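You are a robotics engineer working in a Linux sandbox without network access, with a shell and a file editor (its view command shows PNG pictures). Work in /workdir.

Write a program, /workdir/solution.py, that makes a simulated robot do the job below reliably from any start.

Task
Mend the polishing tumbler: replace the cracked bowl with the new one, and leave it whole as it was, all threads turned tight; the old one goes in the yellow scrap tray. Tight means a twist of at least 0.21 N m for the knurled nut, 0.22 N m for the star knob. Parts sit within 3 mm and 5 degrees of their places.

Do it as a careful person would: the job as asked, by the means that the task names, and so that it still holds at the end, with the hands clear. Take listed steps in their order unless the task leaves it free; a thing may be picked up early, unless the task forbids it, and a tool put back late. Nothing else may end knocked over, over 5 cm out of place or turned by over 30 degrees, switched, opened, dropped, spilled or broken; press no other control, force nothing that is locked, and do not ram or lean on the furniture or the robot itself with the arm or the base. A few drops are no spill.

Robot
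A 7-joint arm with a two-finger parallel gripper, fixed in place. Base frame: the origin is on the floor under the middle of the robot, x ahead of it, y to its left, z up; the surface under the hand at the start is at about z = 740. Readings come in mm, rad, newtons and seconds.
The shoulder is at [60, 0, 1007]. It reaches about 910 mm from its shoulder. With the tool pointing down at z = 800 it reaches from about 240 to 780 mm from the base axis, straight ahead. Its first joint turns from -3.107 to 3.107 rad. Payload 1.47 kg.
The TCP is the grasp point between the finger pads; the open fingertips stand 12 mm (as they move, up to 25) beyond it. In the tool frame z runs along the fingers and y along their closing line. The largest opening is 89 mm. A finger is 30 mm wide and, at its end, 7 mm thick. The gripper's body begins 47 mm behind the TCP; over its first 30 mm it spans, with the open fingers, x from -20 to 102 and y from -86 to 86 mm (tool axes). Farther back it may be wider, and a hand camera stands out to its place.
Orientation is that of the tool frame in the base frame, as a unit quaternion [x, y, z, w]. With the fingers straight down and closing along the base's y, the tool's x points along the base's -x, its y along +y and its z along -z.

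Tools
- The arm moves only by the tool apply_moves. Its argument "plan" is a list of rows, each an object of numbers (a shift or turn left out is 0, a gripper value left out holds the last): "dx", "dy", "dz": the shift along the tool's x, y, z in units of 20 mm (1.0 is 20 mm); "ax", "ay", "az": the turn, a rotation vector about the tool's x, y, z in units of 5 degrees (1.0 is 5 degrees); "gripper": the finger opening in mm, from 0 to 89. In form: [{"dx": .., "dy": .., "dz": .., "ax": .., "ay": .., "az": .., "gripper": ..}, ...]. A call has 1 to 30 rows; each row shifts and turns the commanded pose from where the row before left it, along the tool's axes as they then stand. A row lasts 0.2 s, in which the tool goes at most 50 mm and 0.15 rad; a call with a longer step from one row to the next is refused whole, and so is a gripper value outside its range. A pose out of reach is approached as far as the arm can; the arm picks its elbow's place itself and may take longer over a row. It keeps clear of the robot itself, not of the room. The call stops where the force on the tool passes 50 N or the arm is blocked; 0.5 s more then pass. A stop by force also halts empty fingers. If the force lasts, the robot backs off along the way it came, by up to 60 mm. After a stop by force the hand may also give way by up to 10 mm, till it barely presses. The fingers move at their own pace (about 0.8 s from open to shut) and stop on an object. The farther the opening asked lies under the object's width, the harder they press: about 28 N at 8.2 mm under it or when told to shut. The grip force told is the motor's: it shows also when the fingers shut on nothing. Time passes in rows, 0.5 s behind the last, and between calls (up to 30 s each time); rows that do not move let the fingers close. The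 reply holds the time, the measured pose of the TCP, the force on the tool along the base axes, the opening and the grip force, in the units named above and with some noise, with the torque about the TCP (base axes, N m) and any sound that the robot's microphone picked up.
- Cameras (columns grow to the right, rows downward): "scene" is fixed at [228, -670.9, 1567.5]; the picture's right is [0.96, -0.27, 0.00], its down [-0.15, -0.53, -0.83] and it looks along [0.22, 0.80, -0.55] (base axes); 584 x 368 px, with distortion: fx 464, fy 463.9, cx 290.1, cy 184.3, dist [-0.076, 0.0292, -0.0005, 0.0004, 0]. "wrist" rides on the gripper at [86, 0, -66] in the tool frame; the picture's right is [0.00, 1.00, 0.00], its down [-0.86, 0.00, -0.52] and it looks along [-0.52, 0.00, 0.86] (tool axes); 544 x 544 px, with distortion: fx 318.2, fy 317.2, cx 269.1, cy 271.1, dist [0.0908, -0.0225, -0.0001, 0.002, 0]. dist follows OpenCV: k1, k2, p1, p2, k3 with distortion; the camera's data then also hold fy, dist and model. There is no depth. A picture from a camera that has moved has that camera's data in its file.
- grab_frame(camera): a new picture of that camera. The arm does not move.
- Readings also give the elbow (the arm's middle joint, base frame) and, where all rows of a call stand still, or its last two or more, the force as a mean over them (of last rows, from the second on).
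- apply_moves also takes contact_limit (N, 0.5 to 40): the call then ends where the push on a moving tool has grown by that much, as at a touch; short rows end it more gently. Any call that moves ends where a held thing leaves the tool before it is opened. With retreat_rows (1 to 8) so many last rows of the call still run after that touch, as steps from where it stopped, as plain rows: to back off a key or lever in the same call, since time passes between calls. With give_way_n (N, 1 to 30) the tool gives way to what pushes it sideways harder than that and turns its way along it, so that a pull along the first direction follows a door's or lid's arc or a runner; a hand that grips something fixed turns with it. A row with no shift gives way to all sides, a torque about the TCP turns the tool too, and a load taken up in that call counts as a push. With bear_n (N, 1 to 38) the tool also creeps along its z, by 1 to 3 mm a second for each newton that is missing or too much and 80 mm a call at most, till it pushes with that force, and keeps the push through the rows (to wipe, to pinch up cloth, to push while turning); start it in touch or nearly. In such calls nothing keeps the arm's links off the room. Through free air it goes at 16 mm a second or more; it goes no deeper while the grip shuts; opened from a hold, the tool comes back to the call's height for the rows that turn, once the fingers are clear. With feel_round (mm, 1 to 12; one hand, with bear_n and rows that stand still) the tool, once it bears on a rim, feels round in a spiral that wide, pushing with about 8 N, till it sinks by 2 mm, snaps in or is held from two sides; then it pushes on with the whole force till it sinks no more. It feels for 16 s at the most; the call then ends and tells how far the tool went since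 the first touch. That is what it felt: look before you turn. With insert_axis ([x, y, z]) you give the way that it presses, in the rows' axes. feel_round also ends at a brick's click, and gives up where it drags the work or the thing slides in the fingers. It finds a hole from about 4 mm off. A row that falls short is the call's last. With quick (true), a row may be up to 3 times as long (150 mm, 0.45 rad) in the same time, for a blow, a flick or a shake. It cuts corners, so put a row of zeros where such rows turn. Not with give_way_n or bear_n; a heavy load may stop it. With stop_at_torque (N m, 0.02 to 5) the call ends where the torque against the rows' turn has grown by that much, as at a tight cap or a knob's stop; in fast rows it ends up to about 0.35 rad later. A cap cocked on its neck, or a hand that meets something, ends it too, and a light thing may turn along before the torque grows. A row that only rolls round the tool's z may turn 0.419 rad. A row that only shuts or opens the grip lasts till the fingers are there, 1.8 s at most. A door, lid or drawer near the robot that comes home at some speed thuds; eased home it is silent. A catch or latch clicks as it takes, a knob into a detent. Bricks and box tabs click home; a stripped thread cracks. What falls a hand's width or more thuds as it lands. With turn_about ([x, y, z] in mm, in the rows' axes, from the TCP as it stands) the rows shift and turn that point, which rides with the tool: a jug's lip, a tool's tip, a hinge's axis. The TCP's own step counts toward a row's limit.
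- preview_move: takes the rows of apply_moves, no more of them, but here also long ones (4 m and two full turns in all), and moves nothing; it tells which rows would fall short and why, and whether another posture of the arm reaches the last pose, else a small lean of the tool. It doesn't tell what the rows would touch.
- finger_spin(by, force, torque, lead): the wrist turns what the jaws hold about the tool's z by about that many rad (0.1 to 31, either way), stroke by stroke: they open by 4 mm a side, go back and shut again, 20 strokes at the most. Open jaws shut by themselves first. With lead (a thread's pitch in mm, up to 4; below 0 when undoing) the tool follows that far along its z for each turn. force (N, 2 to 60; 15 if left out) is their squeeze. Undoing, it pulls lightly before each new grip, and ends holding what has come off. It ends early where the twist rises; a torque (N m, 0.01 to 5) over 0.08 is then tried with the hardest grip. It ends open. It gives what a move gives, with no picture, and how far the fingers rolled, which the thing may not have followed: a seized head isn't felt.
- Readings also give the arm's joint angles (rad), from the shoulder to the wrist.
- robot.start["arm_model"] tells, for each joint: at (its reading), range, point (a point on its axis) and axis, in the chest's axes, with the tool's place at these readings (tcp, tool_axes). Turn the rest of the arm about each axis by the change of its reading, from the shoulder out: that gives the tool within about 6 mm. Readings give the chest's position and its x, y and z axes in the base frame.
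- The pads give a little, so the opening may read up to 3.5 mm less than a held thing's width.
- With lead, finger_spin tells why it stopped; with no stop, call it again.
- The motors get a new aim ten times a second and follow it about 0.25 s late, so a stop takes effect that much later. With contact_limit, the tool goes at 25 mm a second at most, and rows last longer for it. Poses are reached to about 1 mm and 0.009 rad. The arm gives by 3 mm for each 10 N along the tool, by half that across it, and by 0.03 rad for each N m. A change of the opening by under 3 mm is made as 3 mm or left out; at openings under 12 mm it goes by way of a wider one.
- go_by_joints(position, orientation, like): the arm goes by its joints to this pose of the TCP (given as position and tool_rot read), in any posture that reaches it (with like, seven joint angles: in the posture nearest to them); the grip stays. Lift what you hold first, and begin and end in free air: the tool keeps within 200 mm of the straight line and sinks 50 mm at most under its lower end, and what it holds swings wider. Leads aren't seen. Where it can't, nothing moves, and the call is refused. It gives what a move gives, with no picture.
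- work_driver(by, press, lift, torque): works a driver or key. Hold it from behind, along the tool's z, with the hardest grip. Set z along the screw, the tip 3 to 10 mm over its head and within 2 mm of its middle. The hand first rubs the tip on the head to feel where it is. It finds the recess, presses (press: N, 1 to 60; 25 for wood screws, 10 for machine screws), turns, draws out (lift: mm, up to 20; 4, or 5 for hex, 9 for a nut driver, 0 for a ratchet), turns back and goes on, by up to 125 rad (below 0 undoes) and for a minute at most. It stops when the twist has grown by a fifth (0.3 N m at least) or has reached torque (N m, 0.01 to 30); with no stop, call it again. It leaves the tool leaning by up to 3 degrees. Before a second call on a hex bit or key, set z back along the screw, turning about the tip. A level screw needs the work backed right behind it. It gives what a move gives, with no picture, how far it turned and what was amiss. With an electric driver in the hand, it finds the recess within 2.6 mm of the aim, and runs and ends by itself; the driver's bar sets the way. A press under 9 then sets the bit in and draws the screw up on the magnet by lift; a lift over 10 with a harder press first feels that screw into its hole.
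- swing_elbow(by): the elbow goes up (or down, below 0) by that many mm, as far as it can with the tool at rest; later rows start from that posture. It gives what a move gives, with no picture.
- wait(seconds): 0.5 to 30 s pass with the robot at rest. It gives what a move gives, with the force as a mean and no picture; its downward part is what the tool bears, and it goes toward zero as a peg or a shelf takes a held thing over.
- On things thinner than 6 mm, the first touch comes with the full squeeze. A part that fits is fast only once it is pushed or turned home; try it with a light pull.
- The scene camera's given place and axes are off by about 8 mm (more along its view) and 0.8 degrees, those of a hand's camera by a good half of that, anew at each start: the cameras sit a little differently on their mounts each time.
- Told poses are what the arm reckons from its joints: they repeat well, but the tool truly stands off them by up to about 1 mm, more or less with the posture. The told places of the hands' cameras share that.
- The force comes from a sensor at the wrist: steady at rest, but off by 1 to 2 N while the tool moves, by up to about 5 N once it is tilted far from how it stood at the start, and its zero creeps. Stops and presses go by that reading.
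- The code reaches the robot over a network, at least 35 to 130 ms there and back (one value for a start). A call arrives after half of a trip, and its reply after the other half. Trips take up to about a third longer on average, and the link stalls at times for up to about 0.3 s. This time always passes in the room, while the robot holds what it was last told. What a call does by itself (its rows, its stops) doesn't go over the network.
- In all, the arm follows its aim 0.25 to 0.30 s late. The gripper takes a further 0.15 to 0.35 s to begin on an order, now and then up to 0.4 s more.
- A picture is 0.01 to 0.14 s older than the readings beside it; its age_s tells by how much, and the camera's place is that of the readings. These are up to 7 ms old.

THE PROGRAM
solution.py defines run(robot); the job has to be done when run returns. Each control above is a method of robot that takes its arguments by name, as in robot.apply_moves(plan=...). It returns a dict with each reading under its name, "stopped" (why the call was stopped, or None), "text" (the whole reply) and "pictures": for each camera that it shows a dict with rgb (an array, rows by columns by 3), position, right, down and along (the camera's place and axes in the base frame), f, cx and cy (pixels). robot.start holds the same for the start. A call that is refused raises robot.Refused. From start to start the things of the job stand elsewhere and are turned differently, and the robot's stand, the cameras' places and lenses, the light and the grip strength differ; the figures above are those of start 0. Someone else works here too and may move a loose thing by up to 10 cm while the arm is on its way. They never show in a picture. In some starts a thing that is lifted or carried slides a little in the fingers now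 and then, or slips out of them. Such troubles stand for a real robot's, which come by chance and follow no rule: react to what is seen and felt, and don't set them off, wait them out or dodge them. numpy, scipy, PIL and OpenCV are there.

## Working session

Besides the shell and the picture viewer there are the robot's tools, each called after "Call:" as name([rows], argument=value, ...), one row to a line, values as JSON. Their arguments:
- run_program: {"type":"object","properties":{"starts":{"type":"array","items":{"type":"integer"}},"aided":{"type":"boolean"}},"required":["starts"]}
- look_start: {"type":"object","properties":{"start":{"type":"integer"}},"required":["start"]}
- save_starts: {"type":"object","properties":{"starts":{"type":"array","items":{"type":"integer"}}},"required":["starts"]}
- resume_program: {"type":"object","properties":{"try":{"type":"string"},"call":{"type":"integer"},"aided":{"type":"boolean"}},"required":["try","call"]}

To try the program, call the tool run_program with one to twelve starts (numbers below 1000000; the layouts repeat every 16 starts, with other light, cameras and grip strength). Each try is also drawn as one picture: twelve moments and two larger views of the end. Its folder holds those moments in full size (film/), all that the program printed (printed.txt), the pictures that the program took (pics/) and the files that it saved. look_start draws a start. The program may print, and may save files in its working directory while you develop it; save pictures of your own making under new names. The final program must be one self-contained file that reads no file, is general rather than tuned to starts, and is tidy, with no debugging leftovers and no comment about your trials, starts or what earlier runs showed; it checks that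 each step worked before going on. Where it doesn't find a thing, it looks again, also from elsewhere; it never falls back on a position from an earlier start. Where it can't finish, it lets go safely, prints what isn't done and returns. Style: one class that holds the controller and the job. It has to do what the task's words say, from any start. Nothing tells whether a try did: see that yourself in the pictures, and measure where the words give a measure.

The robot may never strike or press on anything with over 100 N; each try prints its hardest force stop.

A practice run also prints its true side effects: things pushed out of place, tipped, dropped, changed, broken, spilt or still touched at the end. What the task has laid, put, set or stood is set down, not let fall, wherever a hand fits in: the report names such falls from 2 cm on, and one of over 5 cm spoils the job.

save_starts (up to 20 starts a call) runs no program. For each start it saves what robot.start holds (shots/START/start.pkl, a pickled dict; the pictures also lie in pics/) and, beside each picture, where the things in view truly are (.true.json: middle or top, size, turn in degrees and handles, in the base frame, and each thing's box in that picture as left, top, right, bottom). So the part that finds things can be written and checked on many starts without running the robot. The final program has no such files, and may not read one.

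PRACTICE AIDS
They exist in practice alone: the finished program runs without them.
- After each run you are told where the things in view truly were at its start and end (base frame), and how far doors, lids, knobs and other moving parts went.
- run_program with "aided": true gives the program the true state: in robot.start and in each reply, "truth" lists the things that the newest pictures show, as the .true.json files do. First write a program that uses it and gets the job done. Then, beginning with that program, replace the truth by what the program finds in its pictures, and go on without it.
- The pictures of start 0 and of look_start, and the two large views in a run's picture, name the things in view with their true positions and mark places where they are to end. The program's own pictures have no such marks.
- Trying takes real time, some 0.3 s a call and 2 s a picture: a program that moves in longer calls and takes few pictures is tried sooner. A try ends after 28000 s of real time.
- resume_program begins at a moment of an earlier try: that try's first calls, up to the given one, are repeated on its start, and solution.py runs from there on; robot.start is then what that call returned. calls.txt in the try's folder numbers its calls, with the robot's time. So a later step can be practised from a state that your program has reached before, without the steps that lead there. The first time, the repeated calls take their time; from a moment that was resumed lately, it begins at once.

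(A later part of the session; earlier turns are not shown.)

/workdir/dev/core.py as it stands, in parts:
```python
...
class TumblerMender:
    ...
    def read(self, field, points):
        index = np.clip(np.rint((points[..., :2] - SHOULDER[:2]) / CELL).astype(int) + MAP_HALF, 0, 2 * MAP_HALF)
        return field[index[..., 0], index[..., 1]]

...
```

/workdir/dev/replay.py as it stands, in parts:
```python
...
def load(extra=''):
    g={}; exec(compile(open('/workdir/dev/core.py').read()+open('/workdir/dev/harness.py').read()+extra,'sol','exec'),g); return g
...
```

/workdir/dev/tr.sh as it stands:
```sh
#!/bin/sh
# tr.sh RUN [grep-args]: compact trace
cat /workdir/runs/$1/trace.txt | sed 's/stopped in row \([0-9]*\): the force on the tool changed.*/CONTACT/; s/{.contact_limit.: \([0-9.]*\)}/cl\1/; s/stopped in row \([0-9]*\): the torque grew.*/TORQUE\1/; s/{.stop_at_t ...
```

Call:
run_program(starts=[32,33,34,35,36,37,38,39,40,41,42,43], aided=true)

```text
start 32: the program ran to its end; ended at 741 s after 332 calls; force stops 0; side effects: none; picture: runs/020_start32/film.png
truly, at the start (base frame, mm): tumbler base middle [509.0, 336.0, 843.0], turned -91.0 degrees; new bowl middle [489.0, 541.0, 775.0], turned -52.0 degrees; tumbler lid middle [509.0, 336.0, 907.0], turned -91.0 degrees; red fibre washer middle [509.0, 336.0, 928.0], turned -91.0 degrees; star knob middle [509.0, 336.0, 941.0], turned -91.0 degrees; cracked bowl middle [509.0, 336.0, 860.0], turned -91.0 degrees; yellow scrap tray top [560.0, 126.0, 744.0], turned 92.0 degrees; ribbed washer rest middle [388.0, 110.0, 746.0], turned -90.0 degrees; yellow scrap tray middle [560.0, 126.0, 752.0], turned -88.0 degrees
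truly, at the end (base frame, mm): tumbler base middle [509.0, 336.0, 843.0], turned -91.0 degrees; new bowl middle [508.0, 336.0, 860.0], turned 16.0 degrees; tumbler lid middle [509.0, 336.0, 907.0], turned -74.0 degrees; red fibre washer middle [508.0, 336.0, 928.0], turned -58.0 degrees; star knob middle [509.0, 336.0, 941.0], turned -1.0 degrees; cracked bowl middle [560.0, 125.0, 779.0], turned -35.0 degrees; yellow scrap tray top [560.0, 126.0, 744.0], turned 92.0 degrees; tumbler leaflet middle [799.0, 307.0, 873.0], turned -86.0 degrees; yellow scrap tray middle [560.0, 126.0, 752.0], turned -88.0 degrees; ribbed washer rest middle [388.0, 110.0, 746.0], turned -90.0 degrees
the steel washer slipped from the fingers; looking for it again
The tumbler is mended.
t 741.2 calls 332

start 33: the program ran to its end; ended at 740 s after 315 calls; force stops 0; side effects: none; picture: runs/020_start33/film.png
truly, at the start (base frame, mm): tumbler base middle [635.0, 314.0, 843.0], turned -122.0 degrees; new bowl middle [478.0, 546.0, 775.0], turned -110.0 degrees; tumbler lid middle [635.0, 314.0, 907.0], turned -122.0 degrees; red fibre washer middle [635.0, 314.0, 928.0], turned -122.0 degrees; star knob middle [635.0, 314.0, 941.0], turned -122.0 degrees; cracked bowl middle [635.0, 314.0, 860.0], turned -122.0 degrees; yellow scrap tray top [598.0, 95.0, 744.0], turned 90.0 degrees; ribbed washer rest middle [438.0, 110.0, 746.0], turned -90.0 degrees; yellow scrap tray middle [598.0, 95.0, 752.0], turned -90.0 degrees
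truly, at the end (base frame, mm): tumbler base middle [635.0, 314.0, 843.0], turned -122.0 degrees; new bowl middle [635.0, 314.0, 860.0], turned 142.0 degrees; tumbler lid middle [635.0, 314.0, 907.0], turned -122.0 degrees; red fibre washer middle [634.0, 314.0, 928.0], turned -174.0 degrees; star knob middle [635.0, 314.0, 941.0], turned -26.0 degrees; cracked bowl middle [598.0, 96.0, 779.0], turned -58.0 degrees; yellow scrap tray top [598.0, 95.0, 744.0], turned 90.0 degrees; tumbler leaflet middle [883.0, 342.0, 873.0], turned -91.0 degrees; yellow scrap tray middle [598.0, 95.0, 752.0], turned -90.0 degrees; ribbed washer rest middle [438.0, 110.0, 746.0], turned -90.0 degrees
The tumbler is mended.
t 739.5 calls 315

start 34: the program ran to its end; ended at 568 s after 289 calls; force stops 0; side effects: tumbler washer on the floor; picture: runs/020_start34/film.png
truly, at the start (base frame, mm): tumbler base middle [482.0, 486.0, 843.0], turned -91.0 degrees; new bowl middle [441.0, 677.0, 775.0], turned -95.0 degrees; tumbler lid middle [482.0, 486.0, 907.0], turned -91.0 degrees; red fibre washer middle [482.0, 486.0, 928.0], turned -91.0 degrees; star knob middle [482.0, 486.0, 941.0], turned -91.0 degrees; cracked bowl middle [482.0, 486.0, 860.0], turned -91.0 degrees; yellow scrap tray top [541.0, 258.0, 744.0], turned 83.0 degrees; ribbed washer rest middle [388.0, 260.0, 746.0], turned -90.0 degrees
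truly, at the end (base frame, mm): tumbler base middle [482.0, 486.0, 843.0], turned -91.0 degrees; new bowl middle [482.0, 485.0, 860.0], turned -95.0 degrees; rubber cushion middle [482.0, 486.0, 875.0], turned -116.0 degrees; thick steel washer middle [-97.0, 750.0, 15.0], turned 111.0 degrees; tumbler lid middle [725.0, 197.0, 758.0], turned -123.0 degrees; red fibre washer middle [389.0, 260.0, 756.0], turned -100.0 degrees; knurled nut middle [365.0, 366.0, 748.0], turned -60.0 degrees; star knob middle [630.0, 390.0, 750.0], turned -71.0 degrees; cracked bowl middle [544.0, 258.0, 779.0], turned -30.0 degrees; yellow scrap tray top [541.0, 258.0, 744.0], turned 83.0 degrees
the steel washer slipped from the fingers; looking for it again
the steel washer cannot be found; looking for it again
the steel washer cannot be found; looking for it again
the steel washer cannot be found; looking for it again
the steel washer cannot be found; looking for it again
what looked like the steel washer is something else; looking for it again
the steel washer cannot be found; looking for it again
Stopped: the steel washer could not be moved. Not done: fit the steel washer, fit the knurled nut, fit the lid, fit the fibre washer, fit the star knob.
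t 567.8 calls 289

start 35: the program ran to its end; ended at 798 s after 356 calls; force stops 0; side effects: none; picture: runs/020_start35/film.png
truly, at the start (base frame, mm): tumbler base middle [368.0, 365.0, 843.0], turned -108.0 degrees; new bowl middle [345.0, 557.0, 775.0], turned -88.0 degrees; tumbler lid middle [368.0, 365.0, 907.0], turned -108.0 degrees; red fibre washer middle [368.0, 365.0, 928.0], turned -108.0 degrees; star knob middle [368.0, 365.0, 941.0], turned -108.0 degrees; cracked bowl middle [368.0, 365.0, 860.0], turned -108.0 degrees; yellow scrap tray top [505.0, 155.0, 744.0], turned 91.0 degrees
truly, at the end (base frame, mm): tumbler base middle [368.0, 365.0, 843.0], turned -108.0 degrees; new bowl middle [367.0, 365.0, 860.0], turned 174.0 degrees; tumbler lid middle [368.0, 364.0, 907.0], turned -109.0 degrees; red fibre washer middle [367.0, 364.0, 928.0], turned 178.0 degrees; star knob middle [368.0, 365.0, 941.0], turned -60.0 degrees; cracked bowl middle [510.0, 155.0, 779.0], turned -58.0 degrees; yellow scrap tray top [505.0, 155.0, 744.0], turned 91.0 degrees; ribbed washer rest middle [338.0, 160.0, 746.0], turned -90.0 degrees; yellow scrap tray middle [505.0, 155.0, 752.0], turned -89.0 degrees
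the new bowl was missed; looking for it again
The tumbler is mended.
t 798.2 calls 356

start 36: the program ran to its end; ended at 251 s after 146 calls; force stops 0; side effects: none; picture: runs/020_start36/film.png
truly, at the start (base frame, mm): tumbler base middle [489.0, 317.0, 843.0], turned -71.0 degrees; new bowl middle [500.0, 550.0, 775.0], turned -80.0 degrees; tumbler lid middle [489.0, 317.0, 907.0], turned -71.0 degrees; red fibre washer middle [489.0, 317.0, 928.0], turned -71.0 degrees; star knob middle [489.0, 317.0, 941.0], turned -71.0 degrees; cracked bowl middle [489.0, 317.0, 860.0], turned -71.0 degrees; yellow scrap tray top [580.0, 108.0, 744.0], turned 90.0 degrees
truly, at the end (base frame, mm): tumbler base middle [489.0, 317.0, 843.0], turned -71.0 degrees; new bowl middle [500.0, 550.0, 775.0], turned -80.0 degrees; tumbler lid middle [490.0, 317.0, 907.0], turned -71.0 degrees; star knob middle [618.0, 425.0, 750.0], turned -35.0 degrees; cracked bowl middle [489.0, 317.0, 860.0], turned -71.0 degrees; yellow scrap tray top [580.0, 108.0, 744.0], turned 90.0 degrees
the fibre washer slipped from the fingers; looking for it again
the fibre washer cannot be found; looking for it again
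the fibre washer cannot be found; looking for it again
the fibre washer cannot be found; looking for it again
the fibre washer cannot be found; looking for it again
the fibre washer cannot be found; looking for it again
the fibre washer cannot be found; looking for it again
Stopped: the fibre washer could not be moved. Not done: take off the fibre washer, take off the lid, take off the knurled nut, take off the steel washer, take off the rubber cushion, scrap the cracked bowl, fit the new bowl, fit the rubber cushion, fit the steel washer, fit the knurled nut, fit the lid, fit the fibre washer, fit the star knob.
t 251.3 calls 146

start 37: the program ran to its end; ended at 742 s after 315 calls; force stops 0; side effects: none; picture: runs/020_start37/film.png
truly, at the start (base frame, mm): tumbler base middle [467.0, 520.0, 843.0], turned -106.0 degrees; new bowl middle [451.0, 723.0, 775.0], turned -78.0 degrees; tumbler lid middle [467.0, 520.0, 907.0], turned -106.0 degrees; red fibre washer middle [467.0, 520.0, 928.0], turned -106.0 degrees; star knob middle [467.0, 520.0, 941.0], turned -106.0 degrees; cracked bowl middle [467.0, 520.0, 860.0], turned -106.0 degrees; yellow scrap tray top [552.0, 305.0, 744.0], turned 88.0 degrees; ribbed washer rest middle [388.0, 310.0, 746.0], turned -90.0 degrees; yellow scrap tray middle [552.0, 305.0, 752.0], turned -92.0 degrees
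truly, at the end (base frame, mm): tumbler base middle [467.0, 520.0, 843.0], turned -106.0 degrees; new bowl middle [468.0, 520.0, 860.0], turned -73.0 degrees; tumbler lid middle [468.0, 520.0, 907.0], turned -109.0 degrees; red fibre washer middle [467.0, 520.0, 928.0], turned -123.0 degrees; star knob middle [467.0, 520.0, 941.0], turned -13.0 degrees; cracked bowl middle [554.0, 305.0, 779.0], turned -44.0 degrees; yellow scrap tray top [552.0, 305.0, 744.0], turned 88.0 degrees; ribbed washer rest middle [388.0, 310.0, 746.0], turned -90.0 degrees; yellow scrap tray middle [552.0, 305.0, 752.0], turned -92.0 degrees; tumbler leaflet middle [827.0, 603.0, 873.0], turned -106.0 degrees
The tumbler is mended.
t 742.5 calls 315

start 38: the program ran to its end; ended at 727 s after 321 calls; force stops 0; side effects: none; picture: runs/020_start38/film.png
truly, at the start (base frame, mm): tumbler base middle [486.0, 372.0, 843.0], turned -89.0 degrees; new bowl middle [444.0, 569.0, 775.0], turned -90.0 degrees; tumbler lid middle [486.0, 372.0, 907.0], turned -89.0 degrees; red fibre washer middle [486.0, 372.0, 928.0], turned -89.0 degrees; star knob middle [486.0, 372.0, 941.0], turned -89.0 degrees; cracked bowl middle [486.0, 372.0, 860.0], turned -89.0 degrees; yellow scrap tray top [535.0, 166.0, 744.0], turned 92.0 degrees; ribbed washer rest middle [338.0, 160.0, 746.0], turned -90.0 degrees
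truly, at the end (base frame, mm): tumbler base middle [486.0, 372.0, 843.0], turned -89.0 degrees; new bowl middle [486.0, 371.0, 860.0], turned -20.0 degrees; tumbler lid middle [486.0, 371.0, 907.0], turned -63.0 degrees; red fibre washer middle [486.0, 371.0, 928.0], turned -91.0 degrees; star knob middle [486.0, 372.0, 941.0], turned -8.0 degrees; cracked bowl middle [537.0, 167.0, 779.0], turned -29.0 degrees; yellow scrap tray top [535.0, 166.0, 744.0], turned 92.0 degrees; tumbler leaflet middle [784.0, 438.0, 873.0], turned -85.0 degrees; yellow scrap tray middle [535.0, 166.0, 752.0], turned -88.0 degrees; ribbed washer rest middle [338.0, 160.0, 746.0], turned -90.0 degrees
The tumbler is mended.
t 727.0 calls 321

start 39: the program ran to its end; ended at 39 s after 26 calls; force stops 0; side effects: none; picture: runs/020_start39/film.png
truly, at the start (base frame, mm): tumbler base middle [419.0, 422.0, 843.0], turned -113.0 degrees; new bowl middle [371.0, 622.0, 775.0], turned -81.0 degrees; tumbler lid middle [419.0, 422.0, 907.0], turned -113.0 degrees; red fibre washer middle [419.0, 422.0, 928.0], turned -113.0 degrees; star knob middle [419.0, 422.0, 941.0], turned -113.0 degrees; cracked bowl middle [419.0, 422.0, 860.0], turned -113.0 degrees; yellow scrap tray top [498.0, 195.0, 744.0], turned 90.0 degrees; yellow scrap tray middle [498.0, 195.0, 752.0], turned -90.0 degrees; ribbed washer rest middle [338.0, 210.0, 746.0], turned -90.0 degrees; tumbler leaflet middle [766.0, 392.0, 873.0], turned -79.0 degrees
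truly, at the end (base frame, mm): tumbler base middle [419.0, 422.0, 843.0], turned -113.0 degrees; new bowl middle [371.0, 622.0, 775.0], turned -81.0 degrees; tumbler lid middle [419.0, 422.0, 907.0], turned -113.0 degrees; red fibre washer middle [419.0, 422.0, 928.0], turned -113.0 degrees; star knob middle [419.0, 422.0, 941.0], turned -113.0 degrees; cracked bowl middle [419.0, 422.0, 860.0], turned -113.0 degrees; yellow scrap tray top [498.0, 195.0, 744.0], turned 90.0 degrees; ribbed washer rest middle [338.0, 210.0, 746.0], turned -90.0 degrees; yellow scrap tray middle [498.0, 195.0, 752.0], turned -90.0 degrees; tumbler leaflet middle [766.0, 392.0, 873.0], turned -79.0 degrees
Stopped: there is no room for the lid. Not done: take off the star knob, take off the fibre washer, take off the lid, take off the knurled nut, take off the steel washer, take off the rubber cushion, scrap the cracked bowl, fit the new bowl, fit the rubber cushion, fit the steel washer, fit the knurled nut, fit the lid, fit the fibre washer, fit the star knob.
t 39.0 calls 26

start 40: the program ran to its end; ended at 726 s after 315 calls; force stops 0; side effects: none; picture: runs/020_start40/film.png
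truly, at the start (base frame, mm): tumbler base middle [422.0, 303.0, 843.0], turned -108.0 degrees; new bowl middle [510.0, 531.0, 775.0], turned -91.0 degrees; tumbler lid middle [422.0, 303.0, 907.0], turned -108.0 degrees; red fibre washer middle [422.0, 303.0, 928.0], turned -108.0 degrees; star knob middle [422.0, 303.0, 941.0], turned -108.0 degrees; cracked bowl middle [422.0, 303.0, 860.0], turned -108.0 degrees; yellow scrap tray top [548.0, 95.0, 744.0], turned 90.0 degrees; ribbed washer rest middle [388.0, 110.0, 746.0], turned -90.0 degrees; yellow scrap tray middle [548.0, 95.0, 752.0], turned -90.0 degrees
truly, at the end (base frame, mm): tumbler base middle [422.0, 303.0, 843.0], turned -108.0 degrees; new bowl middle [422.0, 303.0, 860.0], turned 175.0 degrees; tumbler lid middle [423.0, 303.0, 907.0], turned -108.0 degrees; red fibre washer middle [423.0, 304.0, 928.0], turned -159.0 degrees; star knob middle [422.0, 303.0, 941.0], turned -107.0 degrees; cracked bowl middle [550.0, 97.0, 779.0], turned -54.0 degrees; yellow scrap tray top [548.0, 95.0, 744.0], turned 90.0 degrees; ribbed washer rest middle [388.0, 110.0, 746.0], turned -90.0 degrees; yellow scrap tray middle [548.0, 95.0, 752.0], turned -90.0 degrees
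The tumbler is mended.
t 725.6 calls 315

start 41: the program ran to its end; ended at 725 s after 313 calls; force stops 0; side effects: none; picture: runs/020_start41/film.png
truly, at the start (base frame, mm): tumbler base middle [517.0, 417.0, 843.0], turned -108.0 degrees; new bowl middle [424.0, 630.0, 775.0], turned -121.0 degrees; tumbler lid middle [517.0, 417.0, 907.0], turned -108.0 degrees; red fibre washer middle [517.0, 417.0, 928.0], turned -108.0 degrees; star knob middle [517.0, 417.0, 941.0], turned -108.0 degrees; cracked bowl middle [517.0, 417.0, 860.0], turned -108.0 degrees; yellow scrap tray top [517.0, 202.0, 744.0], turned 90.0 degrees
truly, at the end (base frame, mm): tumbler base middle [517.0, 417.0, 843.0], turned -108.0 degrees; new bowl middle [517.0, 418.0, 860.0], turned -70.0 degrees; tumbler lid middle [517.0, 418.0, 907.0], turned -109.0 degrees; red fibre washer middle [518.0, 417.0, 928.0], turned -134.0 degrees; star knob middle [517.0, 417.0, 941.0], turned 13.0 degrees; cracked bowl middle [518.0, 202.0, 779.0], turned -44.0 degrees; yellow scrap tray top [517.0, 202.0, 744.0], turned 90.0 degrees; tumbler leaflet middle [783.0, 350.0, 873.0], turned -91.0 degrees; yellow scrap tray middle [517.0, 202.0, 752.0], turned -90.0 degrees; ribbed washer rest middle [338.0, 210.0, 746.0], turned -90.0 degrees
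The tumbler is mended.
t 725.1 calls 313

start 42: the program ran to its end; ended at 785 s after 337 calls; force stops 0; side effects: none; picture: runs/020_start42/film.png
truly, at the start (base frame, mm): tumbler base middle [458.0, 453.0, 843.0], turned -88.0 degrees; new bowl middle [502.0, 686.0, 775.0], turned -76.0 degrees; tumbler lid middle [458.0, 453.0, 907.0], turned -88.0 degrees; red fibre washer middle [458.0, 453.0, 928.0], turned -88.0 degrees; star knob middle [458.0, 453.0, 941.0], turned -88.0 degrees; cracked bowl middle [458.0, 453.0, 860.0], turned -88.0 degrees
truly, at the end (base frame, mm): tumbler base middle [458.0, 453.0, 843.0], turned -88.0 degrees; new bowl middle [458.0, 454.0, 860.0], turned -116.0 degrees; tumbler lid middle [458.0, 454.0, 907.0], turned -88.0 degrees; red fibre washer middle [458.0, 454.0, 928.0], turned 170.0 degrees; star knob middle [458.0, 453.0, 941.0], turned 121.0 degrees; cracked bowl middle [539.0, 253.0, 779.0], turned -29.0 degrees; yellow scrap tray top [537.0, 254.0, 744.0], turned 93.0 degrees; ribbed washer rest middle [388.0, 260.0, 746.0], turned -90.0 degrees; yellow scrap tray middle [537.0, 254.0, 752.0], turned -87.0 degrees
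the cracked bowl slipped from the fingers; looking for it again
The tumbler is mended.
t 784.8 calls 337

start 43: the program ran to its end; ended at 761 s after 334 calls; force stops 1, the hardest at 268 N; side effects: none; picture: runs/020_start43/film.png
truly, at the start (base frame, mm): tumbler base middle [361.0, 514.0, 843.0], turned -52.0 degrees; new bowl middle [481.0, 738.0, 775.0], turned -75.0 degrees; tumbler lid middle [361.0, 514.0, 907.0], turned -52.0 degrees; red fibre washer middle [361.0, 514.0, 928.0], turned -52.0 degrees; star knob middle [361.0, 514.0, 941.0], turned -52.0 degrees; cracked bowl middle [361.0, 514.0, 860.0], turned -52.0 degrees; yellow scrap tray top [498.0, 295.0, 744.0], turned 90.0 degrees
truly, at the end (base frame, mm): tumbler base middle [361.0, 514.0, 843.0], turned -53.0 degrees; new bowl middle [361.0, 513.0, 860.0], turned 32.0 degrees; tumbler lid middle [361.0, 514.0, 907.0], turned -44.0 degrees; red fibre washer middle [361.0, 515.0, 928.0], turned -69.0 degrees; star knob middle [361.0, 514.0, 941.0], turned 38.0 degrees; cracked bowl middle [498.0, 296.0, 779.0], turned 5.0 degrees; yellow scrap tray top [498.0, 295.0, 744.0], turned 90.0 degrees; ribbed washer rest middle [338.0, 310.0, 746.0], turned -90.0 degrees; yellow scrap tray middle [498.0, 295.0, 752.0], turned -90.0 degrees
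the lid slipped from the fingers; looking for it again
The tumbler is mended.
t 761.5 calls 334
```

```bash
cd /workdir/dev; for s in 43 34 36 32 42 35; do echo "=========== $s"; ./tr.sh 020_start$s 200 | grep -n -B9 -A2 '^!!' | head -16; done; cat truth.py
```

```text
=========== 43
114- spot (view,lid,[359.54,513.92,889.0],120) -> {foot=[360.51,514.0,889.0] score=0.94} 
115- follow_stud (view) -> None axis [360.06,513.6]
116-  #71 apply1  t149.6 p[358.6,511.6,988.2] F[0.5,-0.1,0.3] Tz0.01 g60.5 j7 0.009  
117-  #72 go_by0  t150.4 p[358.6,511.5,988.3] F[0.5,-0.2,0.2] Tz0.0 g60.5 j7 0.009  
118-  #73 apply2 cl4.0 t153.4 p[358.5,511.6,928.2] F[0.3,0.0,0.5] Tz0.01 g60.5 j7 0.012  
119- feel (928.25,4.00) -> False err [-0.47,-0.14,-0.21]
120-  #74 apply1  t155.3 p[358.4,511.6,928.4] F[0.4,0.1,0.4] Tz0.01 g42.4 j7 0.014  
121-  #75 apply1  t156.1 p[358.4,511.6,928.4] F[0.3,0.2,0.4] Tz0.01 g42.4 j7 0.014  
122-  #76 apply2 cl5.0 t158.0 p[358.8,511.5,966.5] F[0.6,0.2,0.2] Tz0.01 g31.9 j7 0.012 stopped in row 2: the held thing left the tool; the commande 
123:!! take_off: LookupError('the lid slipped from the fingers')
124-  #77 apply1  t159.4 p[358.9,511.6,966.7] F[0.9,0.1,0.3] Tz0.01 g60.1 j7 0.012  
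125-  #78 apply5  t161.1 p[328.7,458.7,1015.7] F[1.2,-0.2,1.0] Tz0.05 g60.1 j7 -0.01  
=========== 34
314-  #193 apply13  t433.6 p[390.1,213.4,859.9] F[0.1,-0.3,0.2] Tz0.01 g41.1 j7 -0.927  
315-  #194 pic
316- spot (view,steel,[389.5,213.0,753.0],30) -> {foot=[389.5,212.06,753.0] score=0.99} 
317-  #195 apply1  t434.6 p[389.6,212.0,849.9] F[-0.4,-0.7,0.3] Tz0.0 g41.1 j7 -0.923  
318-  #196 go_by0  t435.5 p[389.5,212.1,850.1] F[-0.5,-0.5,0.2] Tz0.01 g41.1 j7 -0.923  
319-  #197 apply2 cl4.0 t438.9 p[389.3,212.2,779.6] F[-0.4,-0.9,0.2] Tz0.0 g41.1 j7 -0.85  
320-  #198 apply1  t440.4 p[389.1,212.2,779.8] F[-0.7,-0.8,0.6] Tz0.01 g28.1 j7 -0.85  
321-  #199 apply1  t441.3 p[389.6,212.5,794.5] F[-0.6,-0.7,-0.3] Tz0.0 g28.1 j7 -0.869  
322-  #200 apply15  t443.6 p[400.7,242.3,1012.4] F[-0.5,-0.5,-0.1] Tz0.0 g0.0 j7 -0.857 stopped in row 8: the held thing left the tool; the commande heard: thud
323:!! put_on: LookupError('the steel washer slipped from the fingers')
324-  #201 apply1  t445.3 p[400.6,242.7,1012.1] F[-0.6,-0.8,0.1] Tz0.01 g40.3 j7 -0.857  heard: thud
325-  #202 apply10  t448.8 p[440.7,438.8,1017.1] F[-0.9,-1.3,0.5] Tz0.03 g40.3 j7 0.061  
=========== 36
88-  #56 apply1 cl4.0 t124.8 p[489.9,317.7,951.1] F[-0.1,-0.2,0.1] Tz0.0 g39.6 j7 -0.101  
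89- feel (950.60,4.00) -> False err [-0.08,-0.02,-0.46]
90-  #57 apply1  t126.2 p[489.9,317.7,951.2] F[0.1,-0.4,0.0] Tz0.0 g27.4 j7 -0.093  
91-  #58 apply1  t127.0 p[489.9,317.7,951.2] F[0.2,-0.4,-0.1] Tz0.0 g27.4 j7 -0.093  
92-  #59 apply1 cl5.0 t128.8 p[489.5,317.2,980.6] F[0.3,-0.1,-0.3] Tz-0.01 g27.4 j7 -0.082  
93- feel (979.60,5.00) -> False err [-0.48,-0.46,0.04]
94- slide (979.60,4) -> True 
95- choose (fibre,[[440.0,61.5,753.0],[440.0,109.5,753.0],[440.0,157.5,75 -> {score=23.00 foot=[440.0,61.5,753.0] point=[440.0,61.5,778.6] roll=0.00 tilt=0.00 offset=[0.0,0.0,-25.6]} 
96-  #60 apply14  t131.3 p[441.2,70.9,996.2] F[0.3,0.2,-0.1] Tz0.0 g0.0 j7 0.194 stopped in row 9: the held thing left the tool; the commande heard: thud
97:!! lay_aside: LookupError('the fibre washer slipped from the fingers')
98-  #61 apply1  t132.7 p[440.8,70.5,996.1] F[0.2,0.0,-0.3] Tz-0.01 g40.0 j7 0.194  heard: thud
99-  #62 apply9  t135.1 p[439.3,280.2,1016.9] F[0.2,0.1,0.0] Tz0.01 g40.0 j7 0.115  
=========== 32
314-  #193 apply11  t417.9 p[388.5,156.0,859.9] F[-0.6,-1.0,-0.7] Tz0.01 g41.3 j7 -0.721  
315-  #194 pic
316- spot (view,steel,[389.5,156.0,753.0],30) -> {foot=[389.39,155.74,753.0] score=0.99} 
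317-  #195 apply1  t418.8 p[388.4,156.1,850.0] F[-0.5,-0.2,-0.2] Tz0.0 g41.3 j7 -0.712  
318-  #196 go_by0  t419.6 p[389.8,155.8,850.1] F[-0.3,0.0,-0.2] Tz0.0 g41.3 j7 -0.71  
319-  #197 apply2 cl4.0 t423.0 p[389.0,156.1,779.8] F[-0.3,0.1,-0.4] Tz0.0 g41.3 j7 -0.555  
320-  #198 apply1  t424.2 p[389.1,156.2,779.9] F[-0.3,0.1,-0.6] Tz0.01 g28.1 j7 -0.555  
321-  #199 apply1  t425.1 p[389.5,156.3,795.3] F[-0.4,0.2,-0.6] Tz0.0 g28.1 j7 -0.604  
322-  #200 apply13  t427.6 p[449.1,245.5,1013.3] F[-0.8,-0.1,-0.6] Tz0.01 g0.0 j7 -0.335 stopped in row 11: the held thing left the tool; the command heard: thud
323:!! put_on: LookupError('the steel washer slipped from the fingers')
324-  #201 apply1  t429.0 p[449.3,245.8,1013.0] F[-0.4,-0.2,-0.4] Tz0.0 g40.6 j7 -0.335  
325-  #202 apply7  t431.0 p[459.1,296.4,1018.3] F[-0.7,0.3,-0.2] Tz-0.01 g40.6 j7 -0.134  
=========== 42
237- spot (view,old,[457.8,454.55,825.0],120) -> {foot=[457.69,454.8,825.0] score=0.61} 
238- follow_stud (view) -> None axis [458.38,454.22]
239-  #146 apply2  t341.4 p[410.9,400.3,989.3] F[0.1,0.4,0.0] Tz0.01 g32.3 j7 1.592  
240-  #147 go_by0  t343.0 p[410.1,399.6,989.1] F[0.0,0.4,0.2] Tz0.0 g32.3 j7 1.592  
241-  #148 apply3 cl4.0 t347.1 p[410.5,399.2,902.0] F[-0.1,0.3,0.4] Tz-0.01 g32.3 j7 1.606  
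242- feel (901.00,4.00) -> False err [0.25,-0.14,0.24]
243-  #149 apply1  t349.0 p[410.4,399.2,901.7] F[-0.4,0.5,0.3] Tz0.0 g4.8 j7 1.604  
244-  #150 apply1  t349.8 p[410.4,399.2,901.7] F[-0.4,0.4,0.4] Tz0.01 g4.8 j7 1.604  
245-  #151 apply4 cl5.0 t352.4 p[410.0,399.0,957.0] F[-0.1,0.4,0.2] Tz-0.01 g0.0 j7 1.597 stopped in row 2: the held thing left the tool; the commande 
246:!! take_off: LookupError('the cracked bowl slipped from the fingers')
247-  #152 apply1  t353.9 p[410.0,399.0,956.9] F[-0.1,0.5,0.2] Tz0.0 g32.0 j7 1.597  
248-  #153 apply10  t356.5 p[417.3,406.7,1017.3] F[-0.2,0.3,0.4] Tz-0.01 g32.0 j7 0.002  
=========== 35
267- choose (new,[347.65,555.51,740.0],(([0.0,73.0,-76.0],0.00),([0.0,-73.0, -> {score=23.00 foot=[347.65,555.51,740.0] point=[279.35,581.28,816.0] roll=0.00 tilt=0.00 offset=[0.0,-73.0,-76.0]} 
268-  #163 apply18  t370.0 p[279.1,581.4,895.3] F[1.6,-0.9,0.7] Tz0.0 g31.5 j7 0.202  
269-  #164 pic
270- spot (view,new,[347.65,555.51,740.0],30) -> {foot=[346.38,554.62,740.0] score=0.55} 
271-  #165 apply1  t370.9 p[277.6,580.5,885.9] F[1.4,-0.8,0.7] Tz0.02 g31.5 j7 0.208  
272-  #166 go_by0  t371.8 p[278.0,580.1,887.0] F[1.4,-0.7,0.4] Tz-0.01 g31.5 j7 0.208  
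273-  #167 apply2 cl4.0 t375.2 p[278.0,579.9,817.0] F[1.0,-0.7,0.4] Tz0.0 g31.5 j7 0.237  
274-  #168 apply1  t376.6 p[277.3,580.2,816.9] F[1.2,-0.5,0.7] Tz0.0 g0.0 j7 0.239  
275-  #169 apply1  t378.0 p[277.3,580.2,816.9] F[1.2,-0.4,0.7] Tz0.0 g32.0 j7 0.239  
276:!! pick_up: LookupError('the new bowl was missed')
277-  #170 apply1  t378.8 p[277.3,580.2,816.9] F[1.3,-0.3,0.4] Tz0.0 g32.0 j7 0.239  
278-  #171 apply14  t382.2 p[327.3,315.0,1017.0] F[0.4,-0.5,0.0] Tz0.03 g32.0 j7 -0.19  
import pickle,sys
run,name,a,b=sys.argv[1:5]
d=pickle.load(open(f'/workdir/runs/{run}/calls.pkl','rb')); last=None
for n in range(int(a),int(b)+1):
    r=d['calls'][n-1][2]
    if isinstance(r,str): continue
    for t in r.get('truth') or []:
        if name in t['name'] and 'centre' in t and (t['centre'],t['tilt'])!=last: last=(t['centre'],t['tilt']); print(n,d['calls'][n-1][0][:5],r.get('position'),t['centre'],t['yaw'],t['tilt'],t['foot_top_z'])
```

```bash
cd /workdir/dev; ./tr.sh 020_start43 220 | grep -n -i -B8 -A6 'passed\|50 N\|force on the tool\|blocked' | head -60; python3 - <<'EOF'
import pickle
d=pickle.load(open('/workdir/runs/020_start43/calls.pkl','rb'))
for i,(n,kw,r) in enumerate(d['calls']):
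    if not isinstance(r,str) and r.get('stopped') and 'changed' not in r['stopped'] and 'torque' not in r['stopped']: print(i+1,n,r['stopped'])
EOF
```

```text
325- follow_stud (view) -> None axis [360.11,513.95]
326- spot (view,cushion,[360.5,514.2,985.94],10) -> {foot=[360.09,515.61,985.94] score=0.76} 
327- weigh_up (cushion,view) -> None offset [1.01,1.07,-26.5]
328-  #203 apply1  t434.2 p[359.9,512.9,981.1] F[0.2,0.8,-0.3] Tz0.01 g34.0 j7 0.349  
329-  #204 go_by0  t435.1 p[360.0,512.9,981.0] F[0.3,0.8,-0.2] Tz0.01 g34.0 j7 0.349  
330-  #205 apply2 cl5.0 t438.9 p[360.3,512.8,899.7] F[0.4,0.5,-0.4] Tz0.01 g35.9 j7 0.389  
331- feel (900.00,5.00) -> False err [-0.22,0.26,-0.46]
332- slide (900.00,1.50,7) -> True 
333:  #206 apply1  t440.1 p[355.6,512.6,905.8] F[0.3,0.1,-0.4] Tz0.02 g47.7 j7 0.384 stopped in row 1: the force on the tool passed its limit at  
334-  #207 apply3  t441.2 p[355.7,511.6,997.7] F[0.4,0.4,-0.5] Tz0.0 g46.0 j7 0.321  
335-== transfer (steel,put_on)
336-  #208 apply1  t442.2 p[356.4,512.5,996.8] F[0.4,0.5,-0.2] Tz0.0 g41.2 j7 0.321  
337- choose (steel,[338.11,312.01,753.0],(([0.0,0.0,-25.6],0.00)),arr) -> {score=18.86 foot=[338.11,312.01,753.0] point=[338.11,312.01,778.6] roll=-0.30 tilt=0.00 offset=[0.0,0.0,-25.6]} 
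338-  #209 apply11  t445.3 p[338.1,311.7,858.9] F[0.6,0.8,-0.1] Tz0.0 g41.2 j7 0.047  
339-  #210 pic
76 apply_moves stopped in row 2: the held thing left the tool; the commanded pose is now the measured one
206 apply_moves stopped in row 1: the force on the tool passed its limit at 268 N (the readings are from after the stop); the commanded pose is now the measured one
```

```bash
cd /workdir/dev; python3 truth.py 020_start36 fibre 55 146; python3 truth.py 020_start34 steel 195 289; python3 truth.py 020_start32 steel 195 220;  python3 truth.py 020_start35 'new' 1 200; ./tr.sh 020_start36 150 | sed -n 97,135p
```

```text
55 go_by [490.1, 317.4, 989.1] [490.0, 317.0, 928.0] -71.0 0 [925.0, 931.0]
57 apply [489.9, 317.7, 951.2] [489.0, 318.0, 928.0] -70.0 0 [925.0, 931.0]
59 apply [489.5, 317.2, 980.6] [489.0, 317.0, 957.0] -70.0 0 [954.0, 960.0]
60 apply [441.2, 70.9, 996.2] [316.0, 57.0, 717.0] 19.0 103 [700.0, 734.0]
61 apply [440.8, 70.5, 996.1] [156.0, -83.0, 49.0] -148.0 0 [46.0, 52.0]
195 apply [389.6, 212.0, 849.9] [389.0, 211.0, 755.0] -52.0 0 [753.0, 758.0]
199 apply [389.6, 212.5, 794.5] [389.0, 211.0, 770.0] -52.0 0 [768.0, 773.0]
200 apply [400.7, 242.3, 1012.4] [73.0, 191.0, 131.0] -115.0 121 [114.0, 147.0]
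201 apply [400.6, 242.7, 1012.1] [17.0, 446.0, 15.0] -69.0 90 [-6.0, 35.0]
202 apply [440.7, 438.8, 1017.1] [-95.0, 746.0, 15.0] 111.0 90 [-6.0, 35.0]
203 apply [440.7, 438.7, 1017.1] [-97.0, 750.0, 15.0] 111.0 90 [-5.0, 34.0]
195 apply [388.4, 156.1, 850.0] [389.0, 156.0, 755.0] -104.0 0 [753.0, 758.0]
198 apply [389.1, 156.2, 779.9] [388.0, 157.0, 756.0] -105.0 0 [753.0, 758.0]
199 apply [389.5, 156.3, 795.3] [389.0, 157.0, 771.0] -105.0 0 [768.0, 773.0]
200 apply [449.1, 245.5, 1013.3] [336.0, 317.0, 746.0] -119.0 13 [739.0, 753.0]
201 apply [449.3, 245.8, 1013.0] [339.0, 317.0, 742.0] -104.0 0 [740.0, 745.0]
217 apply [338.6, 316.0, 767.0] [338.0, 317.0, 743.0] -103.0 0 [740.0, 745.0]
218 apply [338.4, 315.7, 781.9] [337.0, 317.0, 757.0] -103.0 0 [755.0, 760.0]
219 apply [509.8, 334.0, 1012.9] [509.0, 336.0, 988.0] -132.0 0 [986.0, 991.0]
220 grab_ None [509.0, 335.0, 988.0] -132.0 0 [986.0, 991.0]
1 apply [237.0, 309.8, 1163.1] [345.0, 557.0, 775.0] -88.0 0 [740.0, 810.0]
167 apply [278.0, 579.9, 817.0] [369.0, 630.0, 775.0] -88.0 0 [740.0, 810.0]
186 apply [432.3, 590.4, 816.4] [370.0, 629.0, 775.0] -88.0 0 [740.0, 810.0]
187 apply [432.1, 590.8, 832.0] [371.0, 629.0, 790.0] -88.0 0 [755.0, 826.0]
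188 apply [320.5, 307.6, 1034.1] [367.0, 363.0, 992.0] 174.0 1 [955.0, 1028.0]
189 grab_ None [367.0, 364.0, 992.0] 174.0 1 [956.0, 1029.0]
190 apply [320.7, 308.5, 1030.6] [367.0, 364.0, 988.0] 174.0 1 [952.0, 1025.0]
191 go_by [320.8, 308.5, 1030.9] [367.0, 364.0, 989.0] 174.0 1 [953.0, 1025.0]
192 apply [321.7, 308.4, 901.5] [368.0, 364.0, 860.0] 174.0 0 [825.0, 895.0]
193 apply [320.3, 307.6, 905.0] [367.0, 364.0, 864.0] 174.0 0 [829.0, 899.0]
194 apply [320.9, 309.0, 901.4] [367.0, 365.0, 860.0] 174.0 0 [825.0, 895.0]
!! lay_aside: LookupError('the fibre washer slipped from the fingers')
  #61 apply1  t132.7 p[440.8,70.5,996.1] F[0.2,0.0,-0.3] Tz-0.01 g40.0 j7 0.194  heard: thud
  #62 apply9  t135.1 p[439.3,280.2,1016.9] F[0.2,0.1,0.0] Tz0.01 g40.0 j7 0.115  
  #63 apply1  t136.7 p[439.2,280.1,1016.8] F[0.1,0.2,-0.1] Tz0.01 g88.6 j7 0.115  
  #64 pic
 spot (view,lid,[489.98,317.72,889.0],120) -> {foot=[490.43,317.47,889.0] score=0.96} 
 spot (view,fibre,[489.98,317.72,925.0],5) -> None 
 spot (view,fibre,[489.98,317.72,900.0],65) -> None 
  #65 apply6  t138.8 p[378.9,59.0,1017.2] F[0.2,0.3,0.0] Tz-0.01 g88.6 j7 0.356  
  #66 apply1  t139.6 p[379.1,59.4,1017.4] F[0.3,0.4,-0.2] Tz-0.01 g88.6 j7 0.356  
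  #67 pic
 spot (view,fibre,[441.2,70.9,740.0],150) -> None 
  #68 apply1  t140.6 p[379.0,59.4,1017.3] F[0.3,0.5,-0.1] Tz-0.01 g88.6 j7 0.356  
  #69 apply17  t144.7 p[316.0,418.2,1231.3] F[0.3,0.0,0.0] Tz0.03 g88.6 j7 0.026  
  #70 pic
  #71 apply5  t146.4 p[453.4,291.3,1231.6] F[0.3,0.3,0.1] Tz0.01 g88.6 j7 0.065  
  #72 pic
  #73 apply5  t148.1 p[534.0,123.1,1231.4] F[0.3,0.0,-0.1] Tz0.02 g88.6 j7 0.11  
  #74 pic
 spot (view,fibre,[441.2,70.9,740.0],600) -> None 
 spot (view,fibre,[441.2,70.9,740.0],600) -> None 
 spot (view,fibre,[441.2,70.9,740.0],600) -> None 
  #75 apply1  t150.9 p[534.0,122.8,1231.4] F[0.1,0.4,0.4] Tz0.0 g39.2 j7 0.11  
  #76 apply8  t153.3 p[439.2,281.0,1017.5] F[0.2,0.2,0.0] Tz0.01 g39.2 j7 0.084  
  #77 apply1  t154.7 p[439.1,280.9,1017.4] F[0.1,0.1,-0.1] Tz0.01 g88.9 j7 0.084  
  #78 pic
 spot (view,lid,[489.98,317.72,889.0],120) -> {foot=[490.58,317.47,889.0] score=0.95} 
 spot (view,fibre,[489.98,317.72,925.0],5) -> None 
 spot (view,fibre,[489.98,317.72,900.0],65) -> None 
  #79 apply6  t157.6 p[379.1,60.1,1017.2] F[0.1,-0.1,0.0] Tz0.01 g88.9 j7 0.298  
  #80 apply1  t158.4 p[379.1,60.1,1017.1] F[0.1,-0.1,0.1] Tz0.02 g88.9 j7 0.298  
  #81 pic
 spot (view,fibre,[441.2,70.9,740.0],150) -> None 
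  #82 apply1  t159.4 p[379.1,60.1,1017.2] F[0.1,-0.1,0.0] Tz0.02 g88.9 j7 0.298  
  #83 apply17  t164.2 p[316.1,416.9,1232.6] F[0.4,0.3,0.1] Tz0.03 g88.9 j7 0.0  
  #84 pic
  #85 apply5  t166.7 p[453.1,291.9,1231.6] F[0.2,0.2,0.1] Tz0.02 g88.9 j7 0.042  
  #86 pic
  #87 apply5  t168.4 p[533.7,123.4,1231.4] F[0.2,0.1,-0.1] Tz0.01 g88.9 j7 0.086  
```

```bash
cd /workdir/dev; grep -l slipped ../runs/0*/trace.txt | tr '\n' ' '; python3 - <<'EOF'
import glob,re
for f in sorted(glob.glob('/workdir/runs/0[12][0-4]_*/trace.txt')):
    L=open(f).read().split('\n')
    try: i=next(k for k,l in enumerate(L) if l.startswith('== transfer (cushion,put_on'))
    except StopIteration: continue
    j=next((k for k in range(i,len(L)) if L[k].startswith(' weigh_up')),None)
    if j is None: continue
    ls=[l for l in L[j+1:j+9] if l.startswith('  #')][1:4]
    print(f.split('/')[-2],L[j].split('offset')[1], ' | '.join(re.sub(r'.* p\[[^,]*,[^,]*,([^\]]*)\] (F\[.*\]) Tz\S* (g\S*).*',r'\1 \2 \3',l).replace(', ',',') for l in ls))
EOF
python3 truth.py 020_start43 cushion 195 215;python3 truth.py 020_start43 'base' 1 330
```

```text
../runs/013_start3/trace.txt ../runs/014_start16/trace.txt ../runs/014_start20/trace.txt ../runs/020_start32/trace.txt ../runs/020_start34/trace.txt ../runs/020_start36/trace.txt ../runs/020_start42/trace.txt ../runs/020_start43/trace.txt 013_start0  [0.95, -0.27, -26.5]  965.8 F[-0.2,-0.3,0.1] g35.4 |  907.5 F[-0.1,-0.4,0.3] g35.7 |  981.4 F[-0.2,0.1,-0.1] g35.7
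013_start3  [2.16, 0.45, -26.5]  965.9 F[-0.6,-0.5,0.0] g35.3 |  899.5 F[-0.1,-0.1,0.4] g35.6 |  900.6 F[-0.3,-0.4,0.4] g47.7
013_start6  [0.03, 0.09, -26.5]  965.6 F[-0.5,0.0,0.1] g35.2 |  900.5 F[1.3,1.1,0.8] g35.2 |  899.3 F[-0.9,-0.1,0.7] g47.7
013_start9  [-0.08, -0.14, -26.5]  965.6 F[-0.2,-0.2,-0.3] g35.5 |  898.9 F[-0.4,-0.2,-0.2] g35.9 |  898.9 F[-0.4,-0.1,-0.1] g47.1
014_start16  [0.66, 0.12, -26.5]  981.2 F[0.4,0.3,-0.3] g34.0 |  900.7 F[1.4,2.2,-0.5] g35.7 |  900.6 F[0.2,0.2,-0.3] g47.6
014_start17  [0.33, -1.02, -26.5]  979.9 F[0.3,-0.1,0.1] g34.4 |  899.5 F[0.3,-0.3,-0.3] g36.0 |  899.5 F[0.2,-0.2,-0.1] g48.0
014_start18  [-0.06, 1.5, -26.5]  980.9 F[0.2,0.7,0.2] g34.4 |  900.8 F[0.4,1.3,0.6] g36.0 |  900.4 F[0.2,0.7,0.2] g48.0
014_start19  [-0.99, -0.3, -26.5]  981.2 F[-0.6,-0.1,-0.2] g33.6 |  900.8 F[-0.4,-0.2,-0.3] g34.8 |  900.7 F[-0.5,-0.4,-0.4] g47.2
014_start20  [0.04, 1.13, -26.5]  981.4 F[0.7,-0.1,0.6] g34.4 |  900.0 F[0.6,0.4,0.4] g36.0 |  900.5 F[0.6,0.2,0.6] g48.1
014_start23  [0.24, 0.9, -26.5]  980.9 F[-0.3,-0.3,-0.4] g34.1 |  900.5 F[-0.6,0.0,-0.1] g35.6 |  900.5 F[-0.7,0.0,0.0] g47.5
014_start24  [0.63, -0.65, -26.5]  981.2 F[-1.0,0.3,0.2] g33.9 |  900.6 F[-0.2,0.4,-0.1] g35.7 |  900.5 F[-0.8,0.6,-0.3] g47.6
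014_start26  [0.58, 0.54, -26.5]  980.6 F[-0.1,-0.3,-0.1] g33.6 |  901.1 F[1.6,1.5,1.7] g34.9 |  900.3 F[0.0,-0.4,0.0] g47.4
014_start27  [0.96, 1.24, -26.5]  980.9 F[0.2,0.0,-0.1] g34.0 |  900.4 F[0.1,0.1,-0.4] g35.2 |  900.5 F[0.3,-0.1,-0.2] g47.6
014_start29  [0.57, -1.21, -26.5]  980.9 F[-0.2,0.2,-0.3] g34.4 |  900.2 F[0.2,0.3,-0.1] g35.9 |  900.2 F[0.0,0.1,-0.2] g48.1
014_start30  [-0.44, -0.18, -26.5]  980.9 F[0.3,-0.4,-0.6] g34.0 |  971.5 F[0.2,-0.4,-0.5] g34.0 |  973.6 F[0.2,-0.3,-0.6] g34.0
020_start32  [-0.12, -0.5, -26.5]  982.1 F[-0.1,-0.3,-0.6] g33.5 |  902.5 F[2.0,1.8,0.3] g34.7 |  901.2 F[-0.1,-0.1,-0.5] g47.2
020_start33  [-0.05, 0.21, -26.5]  980.5 F[0.2,0.7,-0.4] g34.8 |  923.7 F[0.3,0.8,-0.1] g36.0 |  925.7 F[0.2,1.0,-0.8] g36.0
020_start34  [0.11, 0.35, -26.5]  981.6 F[-0.5,-0.8,-0.2] g34.0 |  901.6 F[-0.6,-0.8,0.0] g34.8 |  901.6 F[-0.4,-1.1,0.2] g47.4
020_start35  [-2.5, -1.09, -26.5]  981.2 F[1.4,-0.8,0.3] g34.0 |  900.8 F[1.3,-0.9,0.2] g34.8 |  900.7 F[1.3,-0.7,0.0] g47.2
020_start37  [-0.16, -0.23, -26.5]  981.1 F[0.3,-0.2,-0.3] g33.9 |  900.3 F[0.4,-0.4,-0.5] g36.0 |  901.4 F[0.4,-0.2,-0.3] g48.1
020_start38  [1.04, -0.41, -26.5]  981.8 F[0.2,0.0,0.0] g33.9 |  901.1 F[0.2,0.5,-0.7] g35.1 |  901.2 F[-0.1,0.2,-0.5] g47.6
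020_start40  [0.11, -0.65, -26.5]  980.7 F[-0.2,-0.3,-0.1] g33.9 |  899.6 F[-0.2,-0.2,0.1] g35.1 |  900.1 F[-0.1,-0.4,0.0] g47.7
020_start41  [-0.61, 0.29, -26.5]  980.4 F[0.4,-0.6,0.4] g34.4 |  900.4 F[0.1,-0.2,0.3] g36.0 |  900.5 F[-0.1,-0.3,0.6] g47.2
020_start42  [2.43, 0.53, -26.5]  981.6 F[-0.2,0.2,0.3] g33.6 |  900.5 F[0.3,0.8,-0.2] g34.9 |  900.8 F[-0.2,0.3,0.4] g47.4
020_start43  [1.01, 1.07, -26.5]  981.0 F[0.3,0.8,-0.2] g34.0 |  899.7 F[0.4,0.5,-0.4] g35.9 |  905.8 F[0.3,0.1,-0.4] g47.7
195 grab_ None [339.0, 360.0, 757.0] 18.0 0 [753.0, 761.0]
200 apply [338.2, 359.4, 794.7] [339.0, 359.0, 772.0] 18.0 0 [768.0, 776.0]
201 apply [360.5, 514.2, 1012.6] [361.0, 515.0, 990.0] 145.0 0 [986.0, 994.0]
202 grab_ None [360.0, 515.0, 990.0] 145.0 0 [986.0, 994.0]
203 apply [359.9, 512.9, 981.1] [360.0, 513.0, 958.0] 145.0 0 [954.0, 962.0]
205 apply [360.3, 512.8, 899.7] [361.0, 513.0, 877.0] 145.0 0 [873.0, 882.0]
206 apply [355.6, 512.6, 905.8] [354.0, 510.0, 876.0] 151.0 2 [871.0, 880.0]
1 apply [358.3, 62.4, 1168.3] [361.0, 514.0, 843.0] -52.0 0 [740.0, 946.0]
```

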